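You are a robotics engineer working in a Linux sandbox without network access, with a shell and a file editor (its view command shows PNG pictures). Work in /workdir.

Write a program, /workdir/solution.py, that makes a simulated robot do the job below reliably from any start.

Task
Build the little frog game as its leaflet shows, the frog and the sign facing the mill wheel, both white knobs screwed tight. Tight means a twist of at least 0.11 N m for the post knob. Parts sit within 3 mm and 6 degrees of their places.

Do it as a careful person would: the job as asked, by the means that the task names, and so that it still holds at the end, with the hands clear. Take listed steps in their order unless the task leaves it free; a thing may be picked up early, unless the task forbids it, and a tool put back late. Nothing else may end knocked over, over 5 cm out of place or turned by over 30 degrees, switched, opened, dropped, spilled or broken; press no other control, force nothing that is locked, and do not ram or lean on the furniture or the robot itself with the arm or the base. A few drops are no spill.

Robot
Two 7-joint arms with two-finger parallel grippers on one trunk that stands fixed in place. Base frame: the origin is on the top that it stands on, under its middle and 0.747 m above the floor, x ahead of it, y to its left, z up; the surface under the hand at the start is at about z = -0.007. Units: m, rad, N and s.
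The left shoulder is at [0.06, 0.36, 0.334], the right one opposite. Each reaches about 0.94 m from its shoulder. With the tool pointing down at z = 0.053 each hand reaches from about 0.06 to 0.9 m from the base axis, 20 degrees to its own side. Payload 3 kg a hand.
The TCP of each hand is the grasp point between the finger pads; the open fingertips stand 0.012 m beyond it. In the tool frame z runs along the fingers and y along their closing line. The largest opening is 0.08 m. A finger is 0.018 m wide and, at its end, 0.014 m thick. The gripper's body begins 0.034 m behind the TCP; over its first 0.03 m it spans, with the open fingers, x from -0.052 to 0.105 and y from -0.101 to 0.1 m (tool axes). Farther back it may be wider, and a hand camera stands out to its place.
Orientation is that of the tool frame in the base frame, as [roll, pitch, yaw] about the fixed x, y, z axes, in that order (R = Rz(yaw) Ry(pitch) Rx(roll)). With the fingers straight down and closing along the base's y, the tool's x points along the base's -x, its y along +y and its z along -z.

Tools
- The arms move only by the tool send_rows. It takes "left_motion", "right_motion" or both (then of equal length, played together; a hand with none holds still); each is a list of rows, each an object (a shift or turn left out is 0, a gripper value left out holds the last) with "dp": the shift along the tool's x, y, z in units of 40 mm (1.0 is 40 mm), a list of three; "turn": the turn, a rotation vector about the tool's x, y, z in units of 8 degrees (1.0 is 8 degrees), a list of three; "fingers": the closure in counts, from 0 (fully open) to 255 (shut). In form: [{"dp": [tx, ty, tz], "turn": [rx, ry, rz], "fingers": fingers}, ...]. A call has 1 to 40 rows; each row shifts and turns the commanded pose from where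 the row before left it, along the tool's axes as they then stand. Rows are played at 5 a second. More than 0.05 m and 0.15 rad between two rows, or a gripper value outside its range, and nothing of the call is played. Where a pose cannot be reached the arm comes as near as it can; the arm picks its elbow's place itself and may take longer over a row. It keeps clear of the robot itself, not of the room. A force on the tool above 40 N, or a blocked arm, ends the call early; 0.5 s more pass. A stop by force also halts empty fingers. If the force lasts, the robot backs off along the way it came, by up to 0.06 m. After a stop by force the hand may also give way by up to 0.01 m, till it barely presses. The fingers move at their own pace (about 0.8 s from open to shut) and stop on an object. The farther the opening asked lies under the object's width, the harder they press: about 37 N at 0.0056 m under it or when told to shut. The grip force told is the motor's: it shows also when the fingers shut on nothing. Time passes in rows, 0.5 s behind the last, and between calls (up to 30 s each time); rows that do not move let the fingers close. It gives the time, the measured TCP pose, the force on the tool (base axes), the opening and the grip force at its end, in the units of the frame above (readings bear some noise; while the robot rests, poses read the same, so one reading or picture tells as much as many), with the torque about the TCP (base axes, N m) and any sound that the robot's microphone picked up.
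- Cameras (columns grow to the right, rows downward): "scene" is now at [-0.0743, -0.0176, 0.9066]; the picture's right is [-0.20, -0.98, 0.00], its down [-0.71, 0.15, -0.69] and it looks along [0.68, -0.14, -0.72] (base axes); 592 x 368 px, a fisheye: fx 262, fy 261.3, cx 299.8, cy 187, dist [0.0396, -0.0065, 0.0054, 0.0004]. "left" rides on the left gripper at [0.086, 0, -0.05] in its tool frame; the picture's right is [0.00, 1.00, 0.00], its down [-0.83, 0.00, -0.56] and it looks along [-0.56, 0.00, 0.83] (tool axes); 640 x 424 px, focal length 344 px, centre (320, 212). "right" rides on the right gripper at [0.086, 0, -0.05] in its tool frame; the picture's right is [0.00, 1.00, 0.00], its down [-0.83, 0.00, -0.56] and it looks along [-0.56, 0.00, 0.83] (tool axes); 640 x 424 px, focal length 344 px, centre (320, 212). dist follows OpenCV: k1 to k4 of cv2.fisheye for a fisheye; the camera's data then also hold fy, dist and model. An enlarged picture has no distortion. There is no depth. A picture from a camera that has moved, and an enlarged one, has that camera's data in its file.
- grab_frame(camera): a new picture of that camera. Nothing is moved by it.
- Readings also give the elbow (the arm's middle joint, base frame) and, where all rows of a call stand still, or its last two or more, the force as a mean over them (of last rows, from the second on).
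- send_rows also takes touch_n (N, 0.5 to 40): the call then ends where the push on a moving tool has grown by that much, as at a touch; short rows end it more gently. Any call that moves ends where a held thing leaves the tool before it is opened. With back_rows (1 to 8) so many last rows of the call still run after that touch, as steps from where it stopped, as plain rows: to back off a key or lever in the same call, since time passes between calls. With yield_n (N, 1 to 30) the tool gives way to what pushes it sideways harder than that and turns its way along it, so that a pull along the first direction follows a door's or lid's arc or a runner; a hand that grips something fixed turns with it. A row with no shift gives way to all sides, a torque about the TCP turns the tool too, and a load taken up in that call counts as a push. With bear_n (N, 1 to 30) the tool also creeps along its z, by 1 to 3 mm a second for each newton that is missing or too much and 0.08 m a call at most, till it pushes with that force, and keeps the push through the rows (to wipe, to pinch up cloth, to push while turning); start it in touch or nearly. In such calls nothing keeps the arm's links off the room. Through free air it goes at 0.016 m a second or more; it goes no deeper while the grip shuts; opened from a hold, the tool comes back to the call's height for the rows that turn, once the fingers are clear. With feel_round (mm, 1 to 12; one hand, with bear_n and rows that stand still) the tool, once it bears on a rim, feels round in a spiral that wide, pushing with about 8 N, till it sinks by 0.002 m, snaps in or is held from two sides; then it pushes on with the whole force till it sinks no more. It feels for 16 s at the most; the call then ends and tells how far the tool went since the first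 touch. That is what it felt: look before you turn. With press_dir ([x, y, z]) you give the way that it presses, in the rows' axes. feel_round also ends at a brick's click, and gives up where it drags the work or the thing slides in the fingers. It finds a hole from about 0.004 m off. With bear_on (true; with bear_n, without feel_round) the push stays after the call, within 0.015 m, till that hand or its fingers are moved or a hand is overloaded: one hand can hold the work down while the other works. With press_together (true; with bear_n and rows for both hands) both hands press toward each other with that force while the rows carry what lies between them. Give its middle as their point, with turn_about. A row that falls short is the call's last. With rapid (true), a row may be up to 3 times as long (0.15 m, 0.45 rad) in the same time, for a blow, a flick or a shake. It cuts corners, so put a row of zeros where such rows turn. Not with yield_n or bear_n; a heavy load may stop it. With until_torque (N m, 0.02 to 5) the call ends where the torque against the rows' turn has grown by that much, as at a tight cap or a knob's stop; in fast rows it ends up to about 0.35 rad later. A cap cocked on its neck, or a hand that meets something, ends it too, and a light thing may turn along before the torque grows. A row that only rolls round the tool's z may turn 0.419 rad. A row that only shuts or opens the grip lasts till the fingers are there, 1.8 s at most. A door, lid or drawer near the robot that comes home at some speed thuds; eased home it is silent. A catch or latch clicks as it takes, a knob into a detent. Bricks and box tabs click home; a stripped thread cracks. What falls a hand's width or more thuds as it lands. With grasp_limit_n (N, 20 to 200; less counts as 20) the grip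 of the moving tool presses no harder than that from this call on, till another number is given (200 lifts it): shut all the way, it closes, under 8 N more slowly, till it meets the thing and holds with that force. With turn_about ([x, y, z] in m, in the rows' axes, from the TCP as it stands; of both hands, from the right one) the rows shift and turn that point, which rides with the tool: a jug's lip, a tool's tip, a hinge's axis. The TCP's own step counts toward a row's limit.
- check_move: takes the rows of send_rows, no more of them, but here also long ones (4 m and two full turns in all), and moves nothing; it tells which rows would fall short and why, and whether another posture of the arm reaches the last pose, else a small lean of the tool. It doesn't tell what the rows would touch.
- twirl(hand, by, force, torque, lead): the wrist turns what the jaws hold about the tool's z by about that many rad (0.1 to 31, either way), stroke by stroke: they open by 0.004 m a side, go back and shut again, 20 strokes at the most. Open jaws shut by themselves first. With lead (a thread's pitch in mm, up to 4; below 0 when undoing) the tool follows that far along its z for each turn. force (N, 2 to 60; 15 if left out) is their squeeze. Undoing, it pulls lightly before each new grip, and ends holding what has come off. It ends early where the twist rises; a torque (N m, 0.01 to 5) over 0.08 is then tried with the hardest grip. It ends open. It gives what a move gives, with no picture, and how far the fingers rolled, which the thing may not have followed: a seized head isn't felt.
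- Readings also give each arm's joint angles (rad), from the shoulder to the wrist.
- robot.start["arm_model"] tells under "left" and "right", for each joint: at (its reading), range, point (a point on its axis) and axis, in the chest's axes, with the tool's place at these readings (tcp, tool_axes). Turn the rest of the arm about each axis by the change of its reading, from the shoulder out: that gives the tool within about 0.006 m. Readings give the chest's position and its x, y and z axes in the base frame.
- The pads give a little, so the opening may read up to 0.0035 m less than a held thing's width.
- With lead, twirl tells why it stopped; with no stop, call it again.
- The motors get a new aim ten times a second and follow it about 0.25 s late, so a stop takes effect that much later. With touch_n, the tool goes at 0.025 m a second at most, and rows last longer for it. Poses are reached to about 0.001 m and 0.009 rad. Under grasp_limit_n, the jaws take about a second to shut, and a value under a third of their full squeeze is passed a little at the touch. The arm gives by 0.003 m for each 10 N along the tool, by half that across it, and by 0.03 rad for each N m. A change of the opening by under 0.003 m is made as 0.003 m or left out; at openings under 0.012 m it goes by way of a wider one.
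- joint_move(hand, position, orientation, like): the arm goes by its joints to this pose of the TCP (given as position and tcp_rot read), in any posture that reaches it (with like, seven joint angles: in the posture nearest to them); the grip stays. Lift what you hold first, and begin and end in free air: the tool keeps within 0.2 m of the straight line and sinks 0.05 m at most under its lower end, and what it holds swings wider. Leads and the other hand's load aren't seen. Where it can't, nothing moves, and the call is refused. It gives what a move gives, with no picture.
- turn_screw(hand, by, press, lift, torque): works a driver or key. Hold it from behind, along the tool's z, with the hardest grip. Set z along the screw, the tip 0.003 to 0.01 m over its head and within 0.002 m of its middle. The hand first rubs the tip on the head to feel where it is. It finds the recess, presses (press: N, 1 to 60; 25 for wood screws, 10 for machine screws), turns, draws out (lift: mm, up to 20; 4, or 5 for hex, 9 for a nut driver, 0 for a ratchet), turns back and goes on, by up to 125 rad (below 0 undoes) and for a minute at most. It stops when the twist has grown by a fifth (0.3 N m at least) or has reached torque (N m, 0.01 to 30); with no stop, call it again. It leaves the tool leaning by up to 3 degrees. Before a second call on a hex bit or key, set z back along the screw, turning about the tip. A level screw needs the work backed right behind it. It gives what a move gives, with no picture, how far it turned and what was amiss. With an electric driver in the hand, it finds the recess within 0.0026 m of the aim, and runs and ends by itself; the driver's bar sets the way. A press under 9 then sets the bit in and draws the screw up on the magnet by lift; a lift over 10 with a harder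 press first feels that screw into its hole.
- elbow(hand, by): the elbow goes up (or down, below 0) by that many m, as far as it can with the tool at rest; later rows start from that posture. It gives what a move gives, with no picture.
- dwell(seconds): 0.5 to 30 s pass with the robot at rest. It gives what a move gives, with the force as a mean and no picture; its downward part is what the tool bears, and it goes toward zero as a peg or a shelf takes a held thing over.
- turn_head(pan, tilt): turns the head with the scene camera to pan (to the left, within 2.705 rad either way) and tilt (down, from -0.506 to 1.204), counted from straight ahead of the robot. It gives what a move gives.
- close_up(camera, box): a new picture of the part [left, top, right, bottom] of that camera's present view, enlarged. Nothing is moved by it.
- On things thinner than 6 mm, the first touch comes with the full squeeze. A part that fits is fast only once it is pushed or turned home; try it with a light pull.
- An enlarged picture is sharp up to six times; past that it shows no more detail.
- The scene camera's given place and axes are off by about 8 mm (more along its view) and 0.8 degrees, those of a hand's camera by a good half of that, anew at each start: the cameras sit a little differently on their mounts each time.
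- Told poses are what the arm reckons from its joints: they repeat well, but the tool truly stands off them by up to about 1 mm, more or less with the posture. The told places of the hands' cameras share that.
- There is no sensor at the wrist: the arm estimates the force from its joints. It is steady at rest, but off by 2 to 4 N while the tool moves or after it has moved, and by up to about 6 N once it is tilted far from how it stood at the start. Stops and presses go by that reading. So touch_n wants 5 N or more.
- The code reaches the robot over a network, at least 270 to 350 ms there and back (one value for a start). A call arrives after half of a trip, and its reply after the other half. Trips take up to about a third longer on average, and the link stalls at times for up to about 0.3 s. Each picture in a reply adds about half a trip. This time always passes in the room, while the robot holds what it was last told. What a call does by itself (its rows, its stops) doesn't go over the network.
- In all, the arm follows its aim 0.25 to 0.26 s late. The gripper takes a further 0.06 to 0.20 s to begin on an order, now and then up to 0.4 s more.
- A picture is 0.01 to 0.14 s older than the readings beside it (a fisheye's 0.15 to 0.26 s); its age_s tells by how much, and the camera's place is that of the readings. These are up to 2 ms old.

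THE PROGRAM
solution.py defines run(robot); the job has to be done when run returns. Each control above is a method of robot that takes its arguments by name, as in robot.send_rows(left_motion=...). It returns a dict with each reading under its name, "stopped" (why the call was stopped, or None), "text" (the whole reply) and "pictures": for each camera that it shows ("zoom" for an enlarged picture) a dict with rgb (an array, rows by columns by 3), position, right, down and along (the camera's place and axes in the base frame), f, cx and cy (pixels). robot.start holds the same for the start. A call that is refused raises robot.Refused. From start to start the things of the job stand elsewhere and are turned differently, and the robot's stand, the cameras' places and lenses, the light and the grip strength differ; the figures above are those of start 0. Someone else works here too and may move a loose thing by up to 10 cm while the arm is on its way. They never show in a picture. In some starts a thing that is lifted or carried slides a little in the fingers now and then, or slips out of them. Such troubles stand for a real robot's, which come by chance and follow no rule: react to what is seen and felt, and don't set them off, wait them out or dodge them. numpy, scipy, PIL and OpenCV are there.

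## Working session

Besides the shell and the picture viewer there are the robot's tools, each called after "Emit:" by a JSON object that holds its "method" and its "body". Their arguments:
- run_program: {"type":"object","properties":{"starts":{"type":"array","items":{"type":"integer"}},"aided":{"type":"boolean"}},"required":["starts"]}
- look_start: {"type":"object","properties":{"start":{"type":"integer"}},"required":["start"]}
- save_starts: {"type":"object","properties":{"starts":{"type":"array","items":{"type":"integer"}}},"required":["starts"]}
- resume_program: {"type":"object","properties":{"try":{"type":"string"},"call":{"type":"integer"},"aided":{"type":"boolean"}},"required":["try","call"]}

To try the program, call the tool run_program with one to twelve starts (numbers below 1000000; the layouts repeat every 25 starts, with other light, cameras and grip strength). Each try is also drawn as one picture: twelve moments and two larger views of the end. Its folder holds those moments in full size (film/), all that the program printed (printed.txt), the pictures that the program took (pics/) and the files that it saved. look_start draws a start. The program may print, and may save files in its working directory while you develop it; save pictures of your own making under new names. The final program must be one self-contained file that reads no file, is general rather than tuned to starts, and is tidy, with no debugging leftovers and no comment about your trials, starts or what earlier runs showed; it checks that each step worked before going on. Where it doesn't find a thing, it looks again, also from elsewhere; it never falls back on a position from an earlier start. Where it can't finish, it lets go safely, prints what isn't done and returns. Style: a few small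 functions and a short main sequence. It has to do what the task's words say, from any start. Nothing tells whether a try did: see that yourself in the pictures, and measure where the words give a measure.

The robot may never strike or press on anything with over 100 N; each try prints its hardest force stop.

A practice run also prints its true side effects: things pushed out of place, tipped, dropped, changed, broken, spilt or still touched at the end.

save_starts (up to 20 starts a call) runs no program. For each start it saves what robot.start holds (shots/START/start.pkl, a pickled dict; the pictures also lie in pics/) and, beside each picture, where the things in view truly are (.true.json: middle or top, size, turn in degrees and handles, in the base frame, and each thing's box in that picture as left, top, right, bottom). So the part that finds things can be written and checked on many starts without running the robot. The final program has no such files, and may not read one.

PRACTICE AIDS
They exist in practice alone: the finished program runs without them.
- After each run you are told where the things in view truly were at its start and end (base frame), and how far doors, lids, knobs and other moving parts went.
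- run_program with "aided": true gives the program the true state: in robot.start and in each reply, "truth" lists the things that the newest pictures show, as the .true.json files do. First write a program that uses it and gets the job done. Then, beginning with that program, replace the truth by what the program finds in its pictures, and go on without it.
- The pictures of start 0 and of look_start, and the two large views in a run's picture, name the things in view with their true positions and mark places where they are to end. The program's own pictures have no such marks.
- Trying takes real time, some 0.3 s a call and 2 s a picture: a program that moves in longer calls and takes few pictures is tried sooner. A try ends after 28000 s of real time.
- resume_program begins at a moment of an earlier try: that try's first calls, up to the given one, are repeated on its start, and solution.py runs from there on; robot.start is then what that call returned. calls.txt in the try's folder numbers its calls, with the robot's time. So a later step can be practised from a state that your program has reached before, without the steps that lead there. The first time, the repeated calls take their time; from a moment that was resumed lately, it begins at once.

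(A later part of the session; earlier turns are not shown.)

```bash
cd /workdir && cat src/a_geom.py src/b_shapes.py
```

```text
"""Builds the little frog game: frog, mill wheel, bridges, side panels, sign, sun and knobs.

Every thing is modelled as a few convex pieces. Their outlines are matched to the pictures to
find the things, and their surfaces are used to pick grips and paths that touch nothing else.
Poses are 4 x 4 matrices in metres; shapes are written down in millimetres.
"""
import functools
import itertools
from dataclasses import dataclass, replace

import cv2
import numpy as np
from scipy.optimize import least_squares
from scipy.spatial import ConvexHull, cKDTree
from scipy.spatial.transform import Rotation

MM = 0.001
COLOURS = ["yellow", "white", "green", "red", "pale", "plain"]


# ---------------------------------------------------------------- poses

def frame(position=(0, 0, 0), axes=np.eye(3)):
    pose = np.eye(4)
    pose[:3, :3], pose[:3, 3] = axes, position
    return pose


def shift(x=0.0, y=0.0, z=0.0):
    return frame((x, y, z))


def turn(axis, degrees):
    return frame(axes=Rotation.from_euler(axis, degrees, degrees=True).as_matrix())


def inv(pose):
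    return frame(-pose[:3, :3].T @ pose[:3, 3], pose[:3, :3].T)


def apply(pose, points):
    return np.asarray(points) @ pose[:3, :3].T + pose[:3, 3]


def twist(six):
    """The pose made of a shift and a rotation vector."""
    return frame(six[:3], Rotation.from_rotvec(six[3:]).as_matrix())


def untwist(pose):
    return np.r_[pose[:3, 3], Rotation.from_matrix(pose[:3, :3]).as_rotvec()]


def at_height(pose, height):
    """The pose raised to at least that height."""
    return shift(z=max(0.0, height - pose[2, 3])) @ pose


def apart(first, second):
    return np.linalg.norm(first[:3, 3] - second[:3, 3])


def angle_between(first, second):
    return np.degrees(np.arccos(np.clip((np.sum(first[:3, :3] * second[:3, :3]) - 1) / 2, -1, 1)))


def heading(pose):
    return np.degrees(np.arctan2(pose[1, 0], pose[0, 0]))


def slant(pose):
    """The angle between a pose's z axis and straight up."""
    return np.degrees(np.arccos(np.clip(pose[2, 2], -1, 1)))


def unit(vectors):
    return vectors / (np.linalg.norm(vectors, axis=-1, keepdims=True) + 1e-12)


def square_to(vector, axis):
    """The direction nearest to the vector's that is square to the axis."""
    return unit(vector - vector @ unit(axis) * unit(axis))


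def spanned(x, z):
    """The axes that have x exactly and z as nearly as can be."""
    return np.column_stack([unit(x), unit(np.cross(z, x)), square_to(z, x)])


# ---------------------------------------------------------------- shapes

def box(xs, ys, zs):
    """The corners of a box; a single number stands for a span that wide about zero."""
    spans = [(-s / 2, s / 2) if np.isscalar(s) else s for s in (xs, ys, zs)]
    return np.array(list(itertools.product(*spans)), float)


def lathe(profile, sides=20):
    """Points of a round body about z, from pairs of radius and height."""
    angles = np.arange(sides) * 2 * np.pi / sides
    return np.array([(r * np.cos(a), r * np.sin(a), z) for r, z in profile for a in angles])


def ball(radii, sides=12):
    rises = np.linspace(-1.45, 1.45, sides // 2 + 1)
    return lathe(list(zip(np.cos(rises), np.sin(rises))), sides) * radii


def mirrored(*pieces):
    return [piece * (side, 1, 1) for piece in pieces for side in (1, -1)]


def edge_samples(hull, spacing):
    """Rows of point, direction and the two faces' normals along the edges of a convex piece."""
    rows = []
    for face, neighbours in enumerate(hull.neighbors):
        for corner, other in enumerate(neighbours):
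            normals = hull.equations[[face, other], :3]
            if other > face and normals[0] @ normals[1] < 0.9999:
                a, b = hull.points[np.delete(hull.simplices[face], corner)]
                count = max(1, round(np.linalg.norm(b - a) / spacing))
                points = a + np.outer((np.arange(count) + 0.5) / count, b - a)
                rows.append(np.c_[points, np.tile(np.r_[unit(b - a), normals.ravel()], (count, 1))])
    return np.vstack(rows).reshape(-1, 4, 3)


def surface_samples(hull, spacing):
    points = []
    for a, b, c in hull.points[hull.simplices]:
        count = int(np.linalg.norm([b - a, c - a, c - b], axis=1).max() / spacing) + 1
        i, j = np.triu_indices(count + 1)
        points.append(a + np.outer(i / count, b - a) + np.outer(1 - j / count, c - a))
    points = np.vstack(points)
    cells = np.round(points / spacing * 2)
    return np.vstack([hull.points, points[np.unique(cells, axis=0, return_index=True)[1]]])


class Shape:
    """A rigid body made of convex pieces, listed by their colour; a turned one is round about z."""

    def __init__(self, spacing=2, turned=False, **coloured):
        pieces = [(COLOURS.index(name), ConvexHull(points * MM))
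                  for name, group in coloured.items() for points in group]
        self.colours = np.array([colour for colour, _ in pieces])
        self.hulls = [hull for _, hull in pieces]
        edges = [edge_samples(hull, spacing * MM) for hull in self.hulls]
        self.edges = np.vstack(edges)
        self.edge_colours = np.repeat(self.colours, [len(rows) for rows in edges])
        self.planes = np.vstack([hull.equations for hull in self.hulls]).astype(np.float32)
        self.first_planes = np.cumsum([0] + [len(hull.equations) for hull in self.hulls[:-1]])
        self.cloud = np.vstack([surface_samples(hull, 2.5 * spacing * MM) for hull in self.hulls])
        self.bounds = np.array([self.cloud.min(0), self.cloud.max(0)])
        self.middle = self.bounds.mean(0)
        self.radius = np.linalg.norm(self.cloud - self.middle, axis=1).max()
        self.core = self.hulls[0].points.mean(0)
        self.turned = turned
        self.grain = max(3 * MM, self.radius / 16)

    def hits(self, pose, eye, rays):
        """How far each ray from the eye runs till it meets the body, and the colour there."""
        eye, rays = apply(inv(pose), eye), rays @ pose[:3, :3]
        distance, colour = np.full(len(rays), np.inf), np.full(len(rays), -1)
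        near = np.linalg.norm(np.cross(self.middle - eye, rays), axis=1) < self.radius
        if near.any():
            slope = rays[near].astype(np.float32) @ self.planes[:, :3].T
            slope[slope == 0] = 1e-9
            cut = -(self.planes @ np.append(eye, 1)).astype(np.float32) / slope
            enter = np.maximum.reduceat(np.where(slope < 0, cut, 0), self.first_planes, axis=1)
            leave = np.minimum.reduceat(np.where(slope > 0, cut, 9), self.first_planes, axis=1)
            enter[(enter >= leave) | (enter <= 0)] = np.inf
            distance[near], colour[near] = enter.min(1), self.colours[enter.argmin(1)]
        return distance, np.where(np.isfinite(distance), colour, -1)


DECK = 60


def case_shape():
    low, tall = (DECK, DECK + 41.7), (DECK, DECK + 99.8)
    lips = [box(3.6, (9, 16.1), low) + (118 + side, -108, 0) for side in (7.4, -7.4)]
    lips += [lip * (1, -1, 1) for lip in lips]
    lips += [box((101.9, 109), 3.6, tall) + (0, 108 + side, 0) for side in (7.4, -7.4)]
    posts = [box(18.3, 18.3, low) + (118, -108, 0), box(18.3, 18.3, tall) + (118, 108, 0)]
    prong = np.vstack([box(5, (3.1, 7.9), (22, 26)), box(5, (5.2, 7.9), (23, 29.2))])
    brass = mirrored(box((20.6, 23.6), (5.4, 64.6), (0, 6)),
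                     *[lathe([(6.5, 0), (6.5, 12)]) + (x, -55, 0) for x in (47, 93)],
                     *[piece + (21, -55, 0) for piece in (box(5, 15.8, (0, 22)), prong, prong * (1, -1, 1))])
    brass += [box(47.2, (5.4, 8.4), (0, 6)), box(47.2, (61.6, 64.6), (0, 6))]
    return Shape(green=[box(259.7, 239.7, (DECK - 9.5, DECK))],
                 red=[box(255.8, 235.8, (0, DECK - 9.5))] + mirrored(*posts, *lips),
                 yellow=[piece + (0, 0, DECK) for piece in brass],
                 plain=mirrored(lathe([(3, DECK + 100), (3, DECK + 111.5)], 8) + (118, 108, 0)))


def frog_shape():
    base = np.vstack([box(37.6, 49.2, (0, 8.2)), box(40, 51.6, (1.2, 8.2))])
    jaws = [apply(turn("x", -24), box(27.2, (-10.7, 8), 4.7)) + (0, -17, 41.7),
            box(26.4, (-28.2, -9), (22.7, 27.4))]
    limbs = mirrored(ball(4.8) + (9, -14.7, 48.2), ball((6.2, 12.8, 9.7)) + (14, 11, 16.8),
                     apply(turn("x", -20), box(4, 5, 18)) + (14, -17.5, 16.2))
    return Shape(yellow=[base, ball((18.2, 21.2, 18), 20) + (0, 3.2, 25.2), *jaws, *limbs],
                 plain=[box(22, (-21, -10), (27, 39))])


def wheel_shape():
    hub, axle = (apply(turn("y", 90), lathe([(r, -half), (r, half)], 12)) for r, half in ((4, 17.5), (2.5, 27)))
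    return Shape(yellow=[box(29.9, 37.7, 3), box(29.9, 3, 37.7), hub], plain=[axle])


def bridge_shape():
    ribs = [box((x, x), 14, (-9, 0)) + (0, 0, 40.8 - 8 * (x / 28) ** 2) for x in np.linspace(-28, 28, 7)]
    legs = mirrored(lathe([(2.2, 0), (3, 1.5), (3, 30)], 12) + (23, 0, 0))
    return Shape(yellow=[np.vstack(ribs[k:k + 2]) for k in (2, 3, 1, 4, 0, 5)] + legs)


def sun_shape():
    ray = np.vstack([box(11.3, 8, 42.1), box(1.8, 8, 51.7)])
    return Shape(yellow=[apply(turn("y", angle), ray) + (0, 0, 40) for angle in range(0, 180, 30)]
                 + [box(16, 6, (0, 25))])


def panel(length, height):
    return np.vstack([box(length, 10, (1.4, height - 1.4)), box(length - 2.8, 7.2, (0, height))])


def board_shape():
    holders = mirrored(box(5, 16, (9, 38)) + (21, -5, 0),
                       *[lathe([(7, 9), (7, 19)], 12) + (x, -71, 0) for x in (32, 78)])
    return Shape(3, pale=[box(210, 200, (0, 9))], plain=holders + [box(24, 14, (9, 21)) + (55, 65, 0)])


def rack_shape():
    clips = [box(24, 6, (9, 23)) + (65, slot + side, 0) for slot in (-60, 0, 60) for side in (9, -9)]
    return Shape(3, pale=[box(230, 170, (0, 9))], plain=mirrored(*clips))


def leaflet_shape():
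    return Shape(4, white=[apply(turn("x", -28), box(420, (0, 3), (0, 300)))])


@functools.cache
def hand_boxes(opening):
    """Low and high corners of the fingers, palm, camera and wrist, in the tool's frame."""
    finger = [box(18, (0, 14), (-7, 12)), box(20, (7, 21), (-16, -6)), box(22, (10, 26), (-35, -16))]
    body = [box(40, 202, (-110, -34)), box((-52, -20), 36, (-88, -50)), box((70, 108), 26, (-95, -54)),
            box((20, 70), 12, (-110, -72)), box(130, 130, (-290, -108))]
    pieces = mirrored(*[piece[:, (1, 0, 2)] + (opening / MM / 2, 0, 0) for piece in finger])
    return np.sort([piece[:, (1, 0, 2)] for piece in pieces] + body, axis=1)[:, (0, -1)] * MM


@functools.cache
def hand_shape(opening_mm):
    return Shape(4, plain=[box(*corners.T / MM) for corners in hand_boxes(opening_mm * MM)])


FOREARM = Shape(20, plain=[box((-55, 400), 190, 120)])
FAR = 30 * MM


def gap_to(cloud, pose, boxes):
    """How far boxes at that pose stay from the points."""
    local = apply(inv(pose), cloud)
    local = local[((local > boxes.min((0, 1)) - FAR) & (local < boxes.max((0, 1)) + FAR)).all(1), None]
    return np.maximum(boxes[:, 0] - local, local - boxes[:, 1]).max(2).min(initial=FAR)


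# ---------------------------------------------------------------- kinds of things and their grips

X, Y, Z = np.eye(3)


@dataclass(eq=False)
class Grip:
    """The tool's pose in a part's frame and the width it meets; a final grip can put the part in its seat."""
    pose: np.ndarray
    width: float
    cost: float
    final: bool = True
    play: float = 4.5 * MM


def grips(point, closing, approach, width, pitches, cost=0.0, depths=(3,), final=True, aside=0):
    """Tool poses in a part's frame; the pinched point lies a depth beyond the TCP, and maybe aside of it."""
    axes = np.column_stack([np.cross(closing, approach), closing, approach])
    return [Grip(frame(np.multiply(point, MM), axes) @ turn("y", pitch)
                 @ shift(aside * np.sign(pitch) * MM, 0, -depth * MM) @ turn("z", flip),
                 width * MM, cost + 0.03 * depth, final)
            for pitch, flip, depth in itertools.product(pitches, (0, 180), depths)]


def all_round(some, twins):
    return [replace(grip, pose=twin @ grip.pose) for twin in twins for grip in some]


@dataclass(eq=False)
class Kind:
    """What is known of a sort of thing.

    twins: moves that leave it as it is. look_alikes: moves that may go unnoticed at a glance.
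    usual and fallen: directions in it that may point down. entry: how deep it goes into its seat.
    rigid: along which of its axes it has a place; it may spin about a single one.
    """
    name: str
    shape: Shape
    grips: tuple = ()
    twins: tuple = (np.eye(4),)
    look_alikes: tuple = (np.eye(4),)
    usual: tuple = (-Z,)
    fallen: tuple = ()
    entry: float = 0.0
    rigid: tuple = (1, 1, 1)

    def __post_init__(self):
        behind_the_fingers = hand_boxes(0)[6:]
        self.grips = [grip for grip in self.grips if gap_to(self.shape.cloud, grip.pose, behind_the_fingers) > MM]


BOTH_WAYS = (np.eye(4), turn("z", 180))
EITHER_EDGE = (np.eye(4), shift(z=40 * MM) @ turn("x", 180))
ROLLS = [turn("x", angle) for angle in range(0, 360, 45)]
SPINS = [turn("z", angle) for angle in range(0, 360, 15)]
LEANS = range(-45, 46, 15)
HALF_ROUND = range(-90, 91, 15)
AROUND = range(-180, 180, 15)

CASE = Kind("case", case_shape())
BOARD = Kind("figure board", board_shape())
RACK = Kind("panel rack", rack_shape())
LEAFLET = Kind("leaflet", leaflet_shape())
FROG = Kind(
    "frog", frog_shape(), entry=6 * MM, look_alikes=BOTH_WAYS,
    grips=grips((0, 9, 17), X, -Z, 39.5, AROUND, 0, (4.5, 7)) + grips((0, -2, 25), Y, -Z, 53, AROUND, 0.4, (3, 8))
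    + [grip for x in (-10, 0, 10) for grip in grips((x, 0, 4), Y, Z, 52, AROUND, 0.7, final=False)],
    fallen=[(0.4, 0, -1), (-0.4, 0, -1), (0, 0.4, -1), (0, -0.4, -1), X, -X, Y, -Y, (0, 0.35, 1)])
WHEEL = Kind(
    "mill wheel", wheel_shape(), entry=9.5 * MM, rigid=(1, 0, 0),
    twins=[a @ b for a in BOTH_WAYS for b in ROLLS], look_alikes=[turn("x", angle) for angle in (-15, 15, 45)],
    grips=all_round(grips((0, 0, 15), Y, -Z, 3, LEANS), ROLLS[::2])
    + all_round(grips((0, 0, 12.3), Y, -Z, 28.8, LEANS, 1.2, (0,)), ROLLS[1::2])
    + grips((0, 0, 0), X, -Z, 54, AROUND, 3),
    usual=[(0, 0.27, -1)], fallen=[-Z, (0, 1, -1), (0.84, 0, -0.54), (0.74, 0.47, -0.47)])
BRIDGE = Kind(
    "bridge", bridge_shape(), entry=12 * MM, twins=BOTH_WAYS,
    grips=grips((0, 0, 35), Y, -Z, 14, HALF_ROUND, 0, (3, 6))
    + all_round(grips((17, 0, 33), Y, -Z, 14, HALF_ROUND, 0.5), BOTH_WAYS)
    + grips((0, 0, 35), Y, Z, 14, (0,), 0.5, final=False)
    + grips((0, 0, 28.5), X, -Z, 56, AROUND, 0.4, (3, 7), final=False)
    + all_round(grips((0, 0, 28.5), X, Y, 56, (30, 45), 0.3, (8, 10), False, aside=5), BOTH_WAYS)
    + grips((0, 0, 36.3), Z, Y, 9, AROUND, 0.6, (3, 7, 11), final=False)
    + all_round(grips((23, 0, 12), X, Y, 6, AROUND, 3, (3, 8), final=False), BOTH_WAYS),
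    usual=[-Z, Y], fallen=[(0.25, 0, -1), (0.3, 1, 0), (-0.3, 1, 0), (0, 1, 0.4), (0, 1, -0.4), Z])
SIDE = Kind(
    "side panel", Shape(yellow=[panel(193.7, 40)]), entry=42 * MM,
    twins=[a @ b for a in BOTH_WAYS for b in EITHER_EDGE],
    grips=all_round([grip for x in range(-45, 46, 15)
                     for grip in grips((x, 0, 30), Y, -Z, 10, LEANS, (x / 20) ** 2)
                     + grips((x, 0, 35), Y, -Z, 10, (0,), 1.5 + (x / 20) ** 2)
                     + grips((x, 0, 20), Z, Y, 40, (0,), (x / 20) ** 2, (3, 9, 11), final=False)], EITHER_EDGE),
    fallen=[Y])
SIGN = Kind(
    "sign", Shape(yellow=[panel(212.8, 98), box(22, 12, (98, 110))]), entry=100 * MM,
    grips=grips((0, 0, 102), Y, -Z, 12, LEANS)
    + all_round(grips((23, 0, 88), Y, -Z, 10, LEANS, 2)
                + grips((0, 0, 104), X, Y, 22, (-45, -30), 0, (8, 10), aside=6), BOTH_WAYS),
    fallen=[Y])
SUN = Kind(
    "sun", sun_shape(), entry=12 * MM, twins=BOTH_WAYS,
    grips=grips((0, 0, 40), Y, -Z, 8, HALF_ROUND, -0.3, (5, 13, 22))
    + all_round(grips((0, 0, 40), X, Y, 51.7, LEANS, 0.5, (10,), aside=7.5), BOTH_WAYS),
    fallen=[Y, (0, 1, 0.3), (0, 1, -0.3)])
FROM_THE_TOP = all_round(grips((0, 0, 18), Y, -Z, 32, (0,), 0, (6,)), SPINS[:12])
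KNOB = Kind(
    "knob", Shape(turned=True, white=[lathe([(16, 0), (16, 21.7), (13.3, 26), (7, 30.4), (1, 32)], 24)]),
    entry=11.5 * MM, twins=SPINS[::2], rigid=(0, 0, 1),
    grips=FROM_THE_TOP + all_round(grips((0, 0, 14), Y, -Z, 32, set(AROUND) - {0}, 0.3), SPINS[:12]),
    usual=[(0, 0.2, -1)], fallen=[(0, 0.5, -1), Y, (0, 0.5, 1)])


def corners(kind):
    return box(*kind.shape.bounds.T) * kind.rigid


def misfit(kind, pose, goal):
    """How far the corners of a thing are from where they would be at the goal."""
    return min(np.linalg.norm(apply(pose, corners(kind)) - apply(goal @ twin, corners(kind)), axis=1).max()
               for twin in kind.twins)


@dataclass(eq=False)
class Thing:
    kind: Kind
    pose: np.ndarray = None
    lost_at: np.ndarray = None
    tries: int = 0

    @property
    def middle(self):
        return apply(self.pose, self.kind.shape.middle)

    def lose(self):
        self.lost_at, self.pose = self.middle, None


@dataclass(eq=False)
class Seat:
    """Where on another thing, its anchor, a part of some kind belongs, and the part that sits there."""
    kind: Kind
    anchor: Thing
    place: np.ndarray
    part: Thing = None
    tries: int = 0

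    @property
    def goal(self):
        return self.anchor.pose @ self.place


def leaflet_seats(case, sign):
    """The seats in the order in which the leaflet fills them."""
    def on_deck(kind, x, y, z=0.0, yaw=0):
        return Seat(kind, case, shift(x * MM, y * MM, (DECK + z) * MM) @ turn("z", yaw))

    return [on_deck(FROG, 0, 35), on_deck(WHEEL, 0, -55, 22.4),
            on_deck(BRIDGE, 70, -55), on_deck(BRIDGE, -70, -55),
            on_deck(SIDE, 118, 0, yaw=90), on_deck(SIDE, -118, 0, yaw=90),
            on_deck(SIGN, 0, 108), Seat(SUN, sign, shift(z=98 * MM)),
            on_deck(KNOB, 118, 108, 100), on_deck(KNOB, -118, 108, 100)]
```

```bash
cd /workdir && cat src/e_arm.py src/f_survey.py
```

```text
# ---------------------------------------------------------------- cameras and arms

DOWN = turn("y", 180)
FLANGE = (0, 0, -0.21)
UPPER_ARM, LOWER_ARM = 0.327, 0.393
PARKED_JOINTS = [-0.75, -0.4, 0.0, 2.2, 0.15, 1.5, -2.35]
UNWOUND_JOINTS = [0.3, -0.05, 0.0, 1.9, 0.0, 1.3, -0.5]


def tool_pose(position, yaw, tilt=0.0):
    return shift(*position) @ turn("z", yaw) @ DOWN @ turn("y", tilt)


def told_pose(picture):
    axes = np.column_stack([picture["right"], picture["down"], picture["along"]])
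    return frame(picture["position"], Rotation.from_matrix(axes).as_matrix())


class Arm:
    """One arm: where it is, where it was told to be, and how to get it elsewhere."""

    def __init__(self, robot, name):
        self.robot, self.name = robot, name
        self.side = 1 if name == "left" else -1
        self.shoulder = np.add(robot.start["arm_model"][name]["point"][1], robot.start["chest position"])
        self.park = tool_pose((0.38, 0.6 * self.side, 0.44), -90 * self.side, -13)
        self.load = self.grip = None
        self.start_afresh(robot.start)

    def read(self, reply):
        axes = Rotation.from_euler("xyz", reply[self.name + "_tcp_rot"]).as_matrix()
        self.tool = frame(reply[self.name + "_position"], axes)
        self.opening = reply[self.name + "_grip_width"]
        self.elbow = np.array(reply[self.name + "_elbow"])
        self.joints = np.array(reply[self.name + "_joint angles"])
        if self.load:
            self.load.pose = self.tool @ inv(self.grip.pose)

    def follow(self, reply):
        """Takes in a reply and tells whether the aim was reached; the readings scatter about the aim."""
        before = self.tool
        self.read(reply)
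        miss = untwist(inv(self.aim) @ self.tool)
        if reply["stopped"] or np.linalg.norm(miss[:3]) > 10 * MM or np.linalg.norm(miss[3:]) > 0.03:
            self.start_afresh(reply)
            return False
        drift = (apart(before, self.tool) / 0.12) ** 2 + 0.02, 0.01
        self.trust = 1 / (1 / self.trust + drift + ("out of reach" in reply["text"])) + 1
        self.aim = self.aim @ twist(miss / np.repeat(self.trust, 3))
        return True

    def start_afresh(self, reply):
        self.read(reply)
        self.aim, self.trust = self.tool, np.ones(2)

    def wrist_middle(self, pose):
        return np.arctan2(*(pose[:3, 3] - self.shoulder)[1::-1]) - self.side * np.pi / 4

    def coordinates(self, pose):
        """Position, lean and wrist turn of a pose; the turn is counted within the wrist's range."""
        axis = np.cross((0, 0, -1), pose[:3, 2])
        lean = unit(axis) * np.arctan2(np.linalg.norm(axis), -pose[2, 2])
        level = Rotation.from_rotvec(-lean).apply(-pose[:3, 0])
        middle = self.wrist_middle(pose)
        yaw = middle + (np.arctan2(level[1], level[0]) - middle + np.pi) % (2 * np.pi) - np.pi
        return np.r_[pose[:3, 3], lean, yaw]

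    def outstretch(self, pose):
        """The level lines to the flange from this arm's shoulder and from the other one."""
        return (apply(pose, FLANGE) - self.shoulder * [(1, 1, 1), (1, -1, 1)]) * (1, 1, 0)

    def risen(self, pose, height):
        """The pose raised to at least that height, giving way to the other shoulder as it rises."""
        line, rise = self.outstretch(pose)[1], max(0.0, height - pose[2, 3])
        return frame(rise * Z + unit(line) * np.clip(0.28 - np.linalg.norm(line), 0, 0.4 * rise)) @ pose

    def strain(self, pose):
        """Grows toward the ends of the arm's reach and of the wrist's range, and near the robot itself."""
        lines = self.outstretch(pose)
        reach, to_other = np.linalg.norm(lines, axis=1)
        wrist = self.coordinates(pose)[6] - self.wrist_middle(pose)
        cramped = np.maximum(0, [0.335 - reach, reach - 0.727, 0.262 - to_other, 0.14 - lines[0, 0]]) / 0.035
        return ((reach - 0.5) / 0.25) ** 4 + (wrist / 2.5) ** 4 + np.sum(cramped ** 3)

    def posture(self, tool):
        """Where wrist and elbow are for a pose of the tool, with the elbow as high as it goes."""
        flange, elbow = apply(tool, FLANGE), self.shoulder + UPPER_ARM * Z
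        for _ in range(3):
            offset = 0.088 * square_to(elbow - flange, tool[:3, 2])
            wrist = flange + offset * np.sign(offset @ (self.shoulder - flange))
            line = wrist - self.shoulder
            along = min(UPPER_ARM, (UPPER_ARM ** 2 - LOWER_ARM ** 2 + line @ line) / (2 * np.linalg.norm(line)))
            elbow = self.shoulder + along * unit(line) + np.sqrt(UPPER_ARM ** 2 - along ** 2) * square_to(Z, line)
        return wrist, elbow

    def forearm(self, tool):
        wrist, elbow = self.posture(tool)
        return frame(wrist, spanned(elbow - wrist, Z)) @ shift(y=0.04 * self.side)

    def raise_elbow(self):
        if np.linalg.norm(self.posture(self.tool)[1] - self.elbow) > 0.05:
            self.follow(self.robot.elbow(hand=self.name, by=0.2))

    def untangle(self):
        """Unwinds the joints high over the middle of the table, where the upper arm stands upright."""
        middle = tool_pose((0.56, 0.2 * self.side, 0.44), -45 * self.side)
        risen = self.risen(self.aim, 0.4)
        self.move(risen, *self.swing_round(risen, middle))
        self.raise_elbow()
        angles = Rotation.from_matrix(middle[:3, :3]).as_euler("xyz")
        self.start_afresh(self.robot.joint_move(hand=self.name, position=middle[:3, 3].tolist(),
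                                                orientation=angles.tolist(), like=UNWOUND_JOINTS))

    def between(self, poses, step=0.035, swing=0.13):
        """The poses passed on the way through the given ones, without the first."""
        passed = []
        for a, b in itertools.pairwise(map(self.coordinates, poses)):
            angle = np.linalg.norm((b - a)[3:6]) + abs(b[6] - a[6])
            count = int(max(np.linalg.norm((b - a)[:3]) / step, angle / swing)) + 1
            passed += [twist(c[:6]) @ turn("z", np.degrees(c[6])) @ DOWN for c in np.linspace(a, b, count + 1)[1:]]
        return passed

    def rows(self, poses):
        steps = [untwist(inv(a) @ b) for a, b in itertools.pairwise([self.aim, *poses])]
        return {self.name + "_motion": [{"dp": (s[:3] / 0.04).tolist(), "turn": (np.degrees(s[3:]) / 8).tolist()}
                                        for s in steps]}

    def swing_round(self, start, end):
        """Poses on a way to the end that keeps the wrist well off the shoulder."""
        way = [start, *self.between([start, end], step=0.2, swing=0.7)]
        lines = np.array([self.outstretch(pose)[0] for pose in way])
        reach = np.linalg.norm(lines, axis=1)
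        lack = np.maximum(0, np.minimum(np.linspace(reach[0], reach[-1], len(way)), 0.38) - reach)
        return [frame(unit(line) * more) @ pose for pose, line, more in zip(way, lines, lack)][1:]

    def can_reach(self, *poses):
        way = [pose for leg in itertools.pairwise([self.aim, *poses]) for pose in self.swing_round(*leg)]
        try:
            return "fall short" not in self.robot.check_move(**self.rows(way))["text"]
        except self.robot.Refused:
            return False

    def move(self, *poses, step=0.035, **options):
        """Moves through the poses and tells whether the last one was reached."""
        way = self.between([self.aim, *poses], step)
        for first in range(0, len(way), 40):
            part = way[first:first + 40]
            reply = self.robot.send_rows(**self.rows(part), **options)
            self.aim = part[-1]
            if not self.follow(reply):
                return False
        return True

    def fingers(self, opening):
        closure = round(255 * (1 - min(opening / 0.08, 1)))
        self.follow(self.robot.send_rows(**{self.name + "_motion": [{"fingers": closure}]}))

    def holds(self, grip):
        return self.opening > 0.8 * MM and abs(self.opening + 0.8 * MM - grip.width) < grip.play


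class Bench:
    """The robot, its cameras' corrections and all that is known of the things on the table."""

    def __init__(self, robot):
        self.robot = robot
        self.arms = {name: Arm(robot, name) for name in ("left", "right")}
        self.lenses = dict(robot.start["pictures"])
        self.eyes = {name: inv(arm.tool) @ told_pose(self.lenses[name]) for name, arm in self.arms.items()}
        self.mounts = {name: np.eye(4) for name in self.lenses}
        self.case = Thing(CASE)
        self.parts = [Thing(kind) for kind in (SIGN, SIDE, SIDE, KNOB, KNOB, FROG, SUN, WHEEL, BRIDGE, BRIDGE)]
        self.sign = self.parts[0]
        self.seats = leaflet_seats(self.case, self.sign)
        self.props, self.tried, self.mirages = [], [], []

    @property
    def table(self):
        return self.case.pose[2, 3]

    def other(self, arm):
        return self.arms["right" if arm.name == "left" else "left"]

    def things(self, *without):
        return [thing for thing in (self.case, *self.parts, *self.props)
                if thing.pose is not None and thing not in without]

    def loose(self):
        return [part for part in self.parts if all(seat.part is not part for seat in self.seats)]

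    def empty_seats(self):
        return [seat for seat in self.seats if not seat.part]

    def bodies(self, *without):
        """The shapes and poses of all that can hide something."""
        bodies = [(thing.kind.shape, thing.pose) for thing in self.things(*without)]
        for arm in self.arms.values():
            bodies += [(hand_shape(round(arm.opening / MM)), arm.tool), (FOREARM, arm.forearm(arm.tool))]
        return bodies

    def cloud(self, *without):
        return np.vstack([apply(thing.pose, thing.kind.shape.cloud) for thing in self.things(*without)])

    def doubt(self, kind, pose):
        """What is taken off a match's score for the times when such a part could not be had there."""
        return 0.06 * sum(other is kind and misfit(kind, pose, old) < 8 * MM for other, old in self.mirages)

    def settled(self, kind, pose):
        """The pose, set right on the table if it is nearly there."""
        gap = apply(pose, kind.shape.cloud)[:, 2].min() - self.table
        return shift(z=-gap) @ pose if gap < 3 * MM else pose

    def aimed(self, arm, point, yaw, tilt, distance):
        """The pose of the tool from which its camera looks at the point; at a yaw of 90 it looks inward."""
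        tool = tool_pose((0, 0, 0), -arm.side * yaw, tilt)
        return frame(point - apply(tool @ self.eyes[arm.name], (0, -0.025, distance))) @ tool

    def look(self, camera, point, radius, doubt=0.3 * MM):
        """A new picture, enlarged to what lies within the radius of the point."""
        lens = self.lenses[camera]
        eye = self.arms[camera].tool @ self.eyes[camera] if camera in self.arms else told_pose(lens)
        local = apply(inv(eye @ self.mounts[camera]), point)
        off_axis = local[:2] / local[2]
        if "dist" in lens:
            off_axis = unit(off_axis) * np.arctan(np.linalg.norm(off_axis))
        size = np.array(lens["rgb"].shape[1::-1])
        half = lens["f"] * radius / local[2] * (np.ones(2) if "dist" in lens else size / size[1])
        half = np.clip(half, size / 12, size / 2)
        centre = np.clip(off_axis * lens["f"] + (lens["cx"], lens["cy"]), half, size - half)
        corners = np.r_[centre - half, centre + half].round().astype(int).tolist()
        picture = self.robot.close_up(camera=camera, box=corners)["pictures"]["zoom"]
        return View(picture, told_pose(picture) @ self.mounts[camera], doubt)


# ---------------------------------------------------------------- finding the case, adjusting the cameras

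class Trouble(Exception):
    """A step did not go as planned."""


def attempt(step, bench, *arguments):
    """Does a step and tells whether it went without trouble."""
    try:
        step(bench, *arguments)
    except (Trouble, bench.robot.Refused) as trouble:
        print(f"Trouble: {trouble}.")
        return False
    return True


def find_case(bench):
    view = bench.look("scene", (0.35, 0.05, 0.05), 0.42)
    known = bench.case.pose is not None
    table = bench.table if known else 0.0
    height = table + CASE.shape.core[2]
    spots = coloured_spots([view], CASE.shape.colours[0], [(0.1, 0.7), (-0.4, 0.5), (height, height)], 10 * MM)
    slack = ON_TABLE if known else (0.03, 0.03, 0.01, 0.02, 0.02, 0.3)
    fits = [refine(CASE.shape, guess, [view], reach=20 * MM, slack=slack)
            for guess in guesses(CASE.shape, CASE.usual, [view], spots, table)[:12]]
    pose, score = best_fit(fits)
    if score < 0.35:
        raise Trouble("the case is not to be seen")
    bench.case.pose = pose


def calibrate(bench, arm):
    """Looks at the case from four sides and works out how the hand's camera sits on its mount."""
    deck, sights = shift(z=DECK * MM), []
    centre = (bench.case.pose @ deck)[:3, 3]
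    for yaw, tilt in ((10, 8), (90, 0), (170, 12), (90, 36)):
        arm.move(bench.aimed(arm, centre, yaw, tilt, 0.36))
        view = bench.look(arm.name, centre, 0.17, doubt=1e-6)
        rough, _ = refine(CASE.shape, bench.case.pose, [view], (), 25 * MM, (0.03, 0.03, 0.02, 0.01, 0.01, 0.05))
        seen, score = refine(CASE.shape, rough, [view], reach=4 * MM)
        if score > 0.6:
            sights.append((view.pose, inv(view.pose) @ seen @ deck))
    arm.move(arm.park)
    if len(sights) < 3:
        raise Trouble(f"the {arm.name} camera does not show the case well")

    def case_pose(x):
        return frame(x[6:9]) @ turn("z", np.degrees(x[9]))

    def misses(x):
        gaps = [untwist(inv(case_pose(x) @ deck) @ eye @ twist(x[:6]) @ seen) for eye, seen in sights]
        return np.r_[np.ravel(gaps / np.repeat((0.3 * MM, 0.002), 3)), x[:6] / 0.01]

    rough = bench.case.pose
    start = np.r_[np.zeros(6), rough[:3, 3], np.arctan2(rough[1, 0], rough[0, 0])]
    best = least_squares(misses, start, x_scale=MM, loss="soft_l1").x
    bench.mounts[arm.name] = bench.mounts[arm.name] @ twist(best[:6])
    bench.case.pose = case_pose(best)


def get_ready(bench):
    """Parks the arms where they see the table, and ties all three cameras to the case."""
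    bench.robot.turn_head(pan=0.05, tilt=1.1)
    for arm in bench.arms.values():
        arm.move(at_height(arm.aim, 0.4), arm.park)
    bench.lenses["scene"] = bench.robot.grab_frame(camera="scene")["pictures"]["scene"]
    find_case(bench)
    rough = bench.case.pose
    for arm in bench.arms.values():
        calibrate(bench, arm)
    view = bench.look("scene", bench.case.middle, 0.2, doubt=1e-6)
    seen, score = refine(CASE.shape, rough, [view], reach=8 * MM)
    if score < 0.6:
        raise Trouble("the scene camera does not show the case well")
    bench.mounts["scene"] = bench.mounts["scene"] @ inv(view.pose) @ bench.case.pose @ inv(seen) @ view.pose


def track_case(bench):
    """Follows the case if it has been moved."""
    view = bench.look("scene", bench.case.middle, 0.2, doubt=1e-6)
    pose, score = refine(CASE.shape, bench.case.pose, [view], bench.bodies(bench.case), 4 * MM, ON_TABLE)
    before = bench.case.pose
    if score < 0.6:
        find_case(bench)
    else:
        bench.case.pose = pose
    for seat in bench.seats:
        if seat.part:
            seat.part.pose = bench.case.pose @ inv(before) @ seat.part.pose


# ---------------------------------------------------------------- finding the parts

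PATCH = 0.18


def patches(bench):
    """The middles of the patches of table that are searched, those beside the case first."""
    offsets = [(0.04, 0.27), (0.04, -0.27), (0, 0)]
    offsets += [(x, y) for y in (-0.2, 0.2, -0.45, 0.45, 0) for x in (-0.1, 0.16)]
    return [(*(bench.case.pose[:2, 3] + offset), bench.table + 0.03) for offset in offsets]


def from_afar(bench, point):
    """Pictures of a patch from the head and from the nearer parked hand."""
    hand = "left" if point[1] > bench.case.pose[1, 3] else "right"
    return [bench.look("scene", point, PATCH + 0.02, 1.2 * MM), bench.look(hand, point, PATCH - 0.01, 1.2 * MM)]


def from_above(bench, point):
    """Pictures of a patch from a hand that goes over it."""
    arm, views = bench.arms["left" if point[1] > bench.case.pose[1, 3] else "right"], []
    for tilt in (10, 45):
        tool = at_height(bench.aimed(arm, point, 70, tilt, 0.42), 0.32)
        arm.move(shift(x=max(0, 0.38 - tool[0, 3])) @ tool)
        views.append(bench.look(arm.name, point, PATCH + 0.02, MM))
    arm.move(arm.park)
    return views


def search(bench, part, downs, perch, point, views):
    """The pose of the part that best explains the pictures of a patch, and its score."""
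    shape, others = part.kind.shape, bench.bodies(part)
    region = [(point[0] - PATCH, point[0] + PATCH), (point[1] - PATCH, point[1] + PATCH),
              (bench.table + 3 * MM, bench.table + 0.115 + perch)]
    spots = coloured_spots(views, shape.colours[0], region, shape.grain)
    spots = spots[np.any([in_plain_sight(spots, view.pose, others, shape.colours[0]) for view in views], axis=0)]
    on_case = (abs(apply(inv(bench.case.pose), spots)[:, :2]) < CASE.shape.bounds[1, :2]).all(1)
    starts = [seat.goal @ way for seat in bench.empty_seats()[:1] if seat.kind is part.kind
              for way in part.kind.look_alikes]
    starts += guesses(shape, downs, views, spots, bench.table + on_case * DECK * MM, perch)[:300]
    fits, tried = [], []

    def in_sight(pose):
        eyes = [view.pose for view in views if view.shows(view.project(apply(pose, shape.middle))[0])]
        return share_in_sight(shape, pose, eyes, others)

    for start in starts:
        core = apply(start, shape.core)
        fresh = len(tried) < 24 and sum(np.linalg.norm(core - old) < 4 * shape.grain for old in tried) < 8
        if fresh and in_sight(start) > 0.35:
            tried.append(core)
            pose, score = refine(shape, start, views, others, 2.2 * shape.grain)
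            fits.append((pose, score * min(1, 1.6 * in_sight(pose)) - bench.doubt(part.kind, pose)))
    return best_fit(fits)


def hunt(bench, part, pictures, keen):
    """Searches for a part where it is likeliest first; if keen, in the end everywhere and in any attitude."""
    points = patches(bench)
    near = points[:3] if part.lost_at is None else [(*part.lost_at[:2], bench.table + 0.03)]
    usual, fallen, anyhow = part.kind.usual, part.kind.fallen, any_way_up(part.kind)
    rounds = [(from_afar, near[:2], usual, 0.78), (from_afar, near, [*usual, *fallen], 0.76 if keen else 0.66)]
    if keen:
        rounds += [(from_afar, near, anyhow, 0.7), (from_above, near, anyhow, 0.64),
                   (from_afar, points, [*usual, *fallen], 0.62), (from_above, points[:3], anyhow, 0.5)]
    fits = []
    for source, where, downs, enough in rounds:
        perch = 0.04 if downs is anyhow else 0.01
        fits = [(pose, score + 0.02) for pose, score in fits]
        fits += [search(bench, part, downs, perch, point, pictures(source, point)) for point in where]
        pose, score = best_fit(fits)
        if score > enough:
            return bench.settled(part.kind, pose)
    return None


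def survey(bench, wanted=None):
    """Checks where the loose parts are, and searches for those that are not where they were."""
    track_case(bench)
    points = patches(bench)
    pictures = functools.cache(lambda source, point: source(bench, point))

    def pictures_of(part):
        return pictures(from_afar, min(points, key=lambda p: max(np.abs(part.middle - p).max(), PATCH - 0.05)))

    for part in bench.loose():
        if part.pose is not None:
            kept, moved = (refine(part.kind.shape, part.pose, pictures_of(part), bench.bodies(part), 4 * MM, slack)
                           for slack in (KEPT, FREE))
            pose, score = moved if moved[1] > kept[1] + 0.08 else kept
            if score - bench.doubt(part.kind, pose) < (0.55 if misfit(part.kind, pose, part.pose) < 4 * MM else 0.78):
                part.lose()
            else:
                part.pose = bench.settled(part.kind, pose)
    for part in bench.loose():
        if part.pose is None:
            part.pose = hunt(bench, part, pictures, keen=part.kind is wanted)
    if bench.sign.pose is not None and bench.sign in bench.loose():
        bench.sign.pose = lettered_side_front(bench.sign.pose, pictures_of(bench.sign), bench.bodies(bench.sign))


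def find_props(bench):
    """Finds the leaflets, and the board and the rack by the parts that stand in them."""
    bench.props = []
    survey(bench)
    view = bench.look("scene", (0.5, 0.05, 0.1), 0.62)
    height = bench.table + LEAFLET.shape.core[2]
    spots = coloured_spots([view], LEAFLET.shape.colours[0], [(0.4, 0.85), (-0.6, 0.7), (height, height)], 15 * MM)
    fits = [refine(LEAFLET.shape, guess, [view], bench.bodies(), 30 * MM, ON_TABLE)
            for guess in guesses(LEAFLET.shape, LEAFLET.usual, [view], spots, bench.table)[:16]]
    for pose, score in sorted(fits, key=lambda fit: -fit[1]):
        leaflet = Thing(LEAFLET, pose)
        if score > 0.45 and all(np.linalg.norm(leaflet.middle - prop.middle) > 0.3 for prop in bench.props):
            bench.props.append(leaflet)
    stands = [(BOARD, [(WHEEL, 0, -5), (SUN, 55, 65), (BRIDGE, 55, -71), (BRIDGE, -55, -71)]),
              (RACK, [(SIGN, 0, 60), (SIDE, 0, -60)])]
    for kind, seats in stands:
        starts = [shift(*part.pose[:2, 3], bench.table) @ turn("z", heading(part.pose)) @ way @ shift(-x * MM, -y * MM)
                  for seated, x, y in seats for part in bench.things() if part.kind is seated for way in BOTH_WAYS]
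        if starts:
            views = from_afar(bench, np.mean(starts, 0)[:3, 3])
            fits = [refine(kind.shape, start, views, bench.bodies(), 4 * MM, ON_TABLE) for start in starts]
            support = [score + 0.3 * sum(apart(pose, start) < 8 * MM for start in starts) for pose, score in fits]
            bench.props.append(Thing(kind, fits[np.argmax(support)][0]))
```

```bash
cd /workdir && cat t10.py t11.py build.py hk_main.py hk_drop.py
```

```text
"""fallback plans at snapshots: run:k,k"""
exec(open('t4.py').read().split("if __name__")[0])
for a in sys.argv[1:]:
    run,ks=a.split(':')
    for k in map(int,ks.split(',')):
        r,b=bench_at(run,k); seat=b.empty_seats()[0]
        try: survey(b,seat.kind)
        except Done as e: print('done',e)
        for part in [p for p in b.loose() if p.kind is seat.kind and p.pose is not None]:
            t0=time.time(); picks=pick_ups(b,part); w=way_to_lay_free(b,part,picks); t1=time.time(); p=way_to_push_free(b,part)
            print(run,k,show(part.pose),len(picks),'lay',desc(w) if w else None,round(t1-t0),'push',(desc(p),np.round((p[1].pose-p[0].pose)[:2,3]*1000)) if p else None,round(time.time()-t1),flush=True)
exec(open('t4.py').read().split("if __name__")[0])
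import inspect,re
src=open('src/g_plan.py').read(); f=re.search(r'def way_to_push_free.*?return best_way\(ways\)',src,re.S).group(0)
f=f.replace("        if free:\n","        if len(poses)>2: print(round(yaw%360),len(poses),free,np.round(rubbing[:len(poses)+1],2))\n        if free:\n").replace("            ways +=","            print('    ',[len(holds_at(bench, part, [poses[step]], pushes, [14 * MM])) for step in (0,free, free + 1)])\n            ways +=")
exec(f)
ims=[]
for a in sys.argv[1:]:
    run,k=a.split(':'); r,b=bench_at(run,int(k)); seat=b.empty_seats()[0]
    survey(b,seat.kind)
    part=[p for p in b.loose() if p.kind is seat.kind and p.pose is not None][0]; print(a,show(part.pose))
    way_to_push_free(b,part)
    im=np.full((360,360,3),255,np.uint8)
    for t in b.things():
        P=apply(t.pose,t.kind.shape.cloud); P=P[np.argsort(P[:,2])]
        for p in P:
            u=((part.middle-p)[1::-1]*750+180).astype(int); g=int(np.clip(200-(p[2]-b.table)*2500,0,200))
            cv2.circle(im,tuple(map(int,u)),1,(0,0,255) if t is part else (g,g,g),-1)
    ims.append(im)
sheet(ims,3)
"""build.py final | build.py hooks.py [run snapindex]"""
import sys, glob, pickle, base64
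src=''.join(open(f).read() for f in sorted(glob.glob('src/*.py')))
if sys.argv[1]!='final':
    h=open('harness.py').read().replace('#HOOKS#',''.join(open(f).read() for f in sys.argv[1].split(',')))
    if len(sys.argv)>2:
        s=pickle.load(open(f'runs/{sys.argv[2]}/log.pkl','rb'))['snaps'][int(sys.argv[3])]
        print('resume at call',s['n'])
        h=h.replace('#STATE#',f"STATE = pickle.loads(base64.b64decode({base64.b64encode(pickle.dumps(s))!r}))")
    src+=h
open('solution.py','w').write(src)
compile(src,'solution.py','exec')
print(len(src.splitlines()),'lines')
IMG, FITS = [], []
def _refine_hook(r, shape, start, views, others=(), *a, **k):
    IMG[:] = [(shape, r, views, others)]; FITS.append((shape, r))
wrap('refine', after=_refine_hook)
def _save(tag, items, views, others):
    ims = [overlay(v, items, others) for v in views]
    ims = [cv2.resize(i, None, fx=424 / i.shape[0], fy=424 / i.shape[0], interpolation=cv2.INTER_AREA) for i in ims]
    cv2.imwrite(f'd{REC.n:04d}_{tag}.jpg', np.hstack([i[:, max(0, i.shape[1] // 2 - 240):i.shape[1] // 2 + 240] for i in ims]))
GOAL, PRE = [np.eye(4)], [None]
def always(name, before, after):
    f = globals()[name]
    def g(*a, **k):
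        before(*a, **k)
        try: return f(*a, **k)
        finally: after(*a, **k)
    globals()[name] = g
def _pre(part):
    PRE[0] = part.pose; FITS.clear()
def _report(tag, part, goal, anchor, change=True):
    fits = [r for sh, r in FITS if sh is part.kind.shape]
    if not fits: return
    pose, score = best_fit(fits); _, _, views, others = IMG[0]
    pose = pose if part.pose is None else part.pose
    items = [(part.kind.shape, pose)] + ([(anchor.kind.shape, anchor.pose)] if anchor else [])
    _save(tag[0], items, views, list(others) + items[:1])
    note('  ', tag, show(inv(goal) @ pose), *(['ch', show(inv(PRE[0]) @ pose)] if change else []), round(score, 2), len(fits), 'LOST' * (part.pose is None))
LOAD = [None]
always('measure_hold', lambda b, arm, anchor=None: (LOAD.__setitem__(0, arm.load), _pre(arm.load)), lambda b, arm, anchor=None: _report('meas', LOAD[0], GOAL[0], anchor))
always('sits_in', lambda b, seat, part: _pre(part), lambda b, seat, part: _report('sits ' + part.kind.name, part, seat.goal, seat.anchor, False))
def _looked(bench, arm, part, earlier):
    _, r, _, others = IMG[0]; pose = r[0] if part.pose is None else part.pose
    _save('l', [(part.kind.shape, pose)], [*earlier, IMG[0][2][-1]], others); note('   look', show(pose), 'ch', show(inv(PRE[0]) @ pose), round(r[1], 2))
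always('look_closely', lambda b, a, p, e: _pre(p), _looked)
wrap('search', after=lambda r, b, part, downs, perch, point, views: b.props and note('  search', part.kind.name, len(downs), np.round(point[:2], 2), show(r[0]), round(r[1], 2)))
wrap('find_props', after=lambda r, b: [note('  at', t.kind.name, show(t.pose)) for t in (b.case, *b.parts, *b.props)])
wrap('take', before=lambda b, part, u: note('TAKE', part.kind.name, u.arm.name, 'cost', round(u.cost, 1), 'grip', show(u.grip.pose), 'lean', round(180 - slant(u.tool)), 'open', round(u.opening * 1000)),
     after=lambda r, b, part, u: note('   held', u.arm.opening))
def _goal(goal):
    GOAL[0] = goal; note('GOAL', show(goal))
wrap('insert', before=lambda b, arm, goal, anchor: _goal(goal)); wrap('set_aside', before=lambda b, part, way: (note('ASIDE'), _goal(way[-1].pose)))
_unt = Arm.untangle
def _untangle(self):
    note('UNTANGLE', self.name, self.joints, show(self.tool)); _unt(self)
Arm.untangle = _untangle
wrap('lies_flat', after=lambda r, *a: note('   board', round(r, 2)))
wrap('push', before=lambda b, part, way: note('DRAG', way[0].arm.name, show(way[0].tool), show(way[1].tool)))
wrap('lay_down', before=lambda b, arm: note('LAY'))
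wrap('watch', after=lambda r, b, arm, *a: note('   watch', arm.name, show(arm.tool)))
wrap('lower', after=lambda r, arm, goal, height, *a, **k: note('   lower', round(height * 1000, 1), r, 'at', show(inv(goal) @ arm.tool @ inv(arm.grip.pose)), 'F', LOG[-1][3][arm.name + '_ft_force']))
def _fill(b, seat):
    note('SNAP', len(SNAPS), seat.kind.name); SNAPS.append(snapshot(b))
wrap('fill', before=_fill)
import builtins, warnings
warnings.simplefilter('ignore')
def print(*a, **k):
    if k: return builtins.print(*a, **k)
    note('PRINT', *a); builtins.print(f'{REC.n}:', *a)
def dev_run(robot):
    if STATE:
        bench = restore(robot, STATE)
        globals().update(Bench=lambda robot: bench, get_ready=lambda b: None, find_props=lambda b: None)
    real_run(robot)
RNG = None
DROPS = {}
_move = Arm.move
def _dropping(self, *poses, step=0.035, **options):
    global RNG
    RNG = RNG or np.random.default_rng(int(self.robot.start['pictures']['scene']['rgb'].sum()) + SEED if self.robot.start.get('pictures') else 1)
    way = self.between([self.aim, *poses], step)
    if self.load and step == 0.035 and len(way) > 8 and not DROPS.get(id(self.load)):
        DROPS[id(self.load)] = 1
        if RNG.random() < PDROP.get(self.load.kind.name, PDROP['']):
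            k = RNG.integers(2, min(len(way), 39))
            rows = self.rows(way[:k + 1]); rows[self.name + '_motion'][k - 1]['fingers'] = int(max(0, 255 * (1 - (self.opening + 0.012) / 0.08)))
            note('DROP', self.load.kind.name, show(way[k] @ inv(self.grip.pose)))
            self.robot.send_rows(**rows)
            self.start_afresh(self.robot.send_rows(**{self.name + '_motion': [{'fingers': 255}]}))
            return False
    return _move(self, *poses, step=step, **options)
Arm.move = _dropping
PDROP, SEED = {'': 0.4}, 0
```

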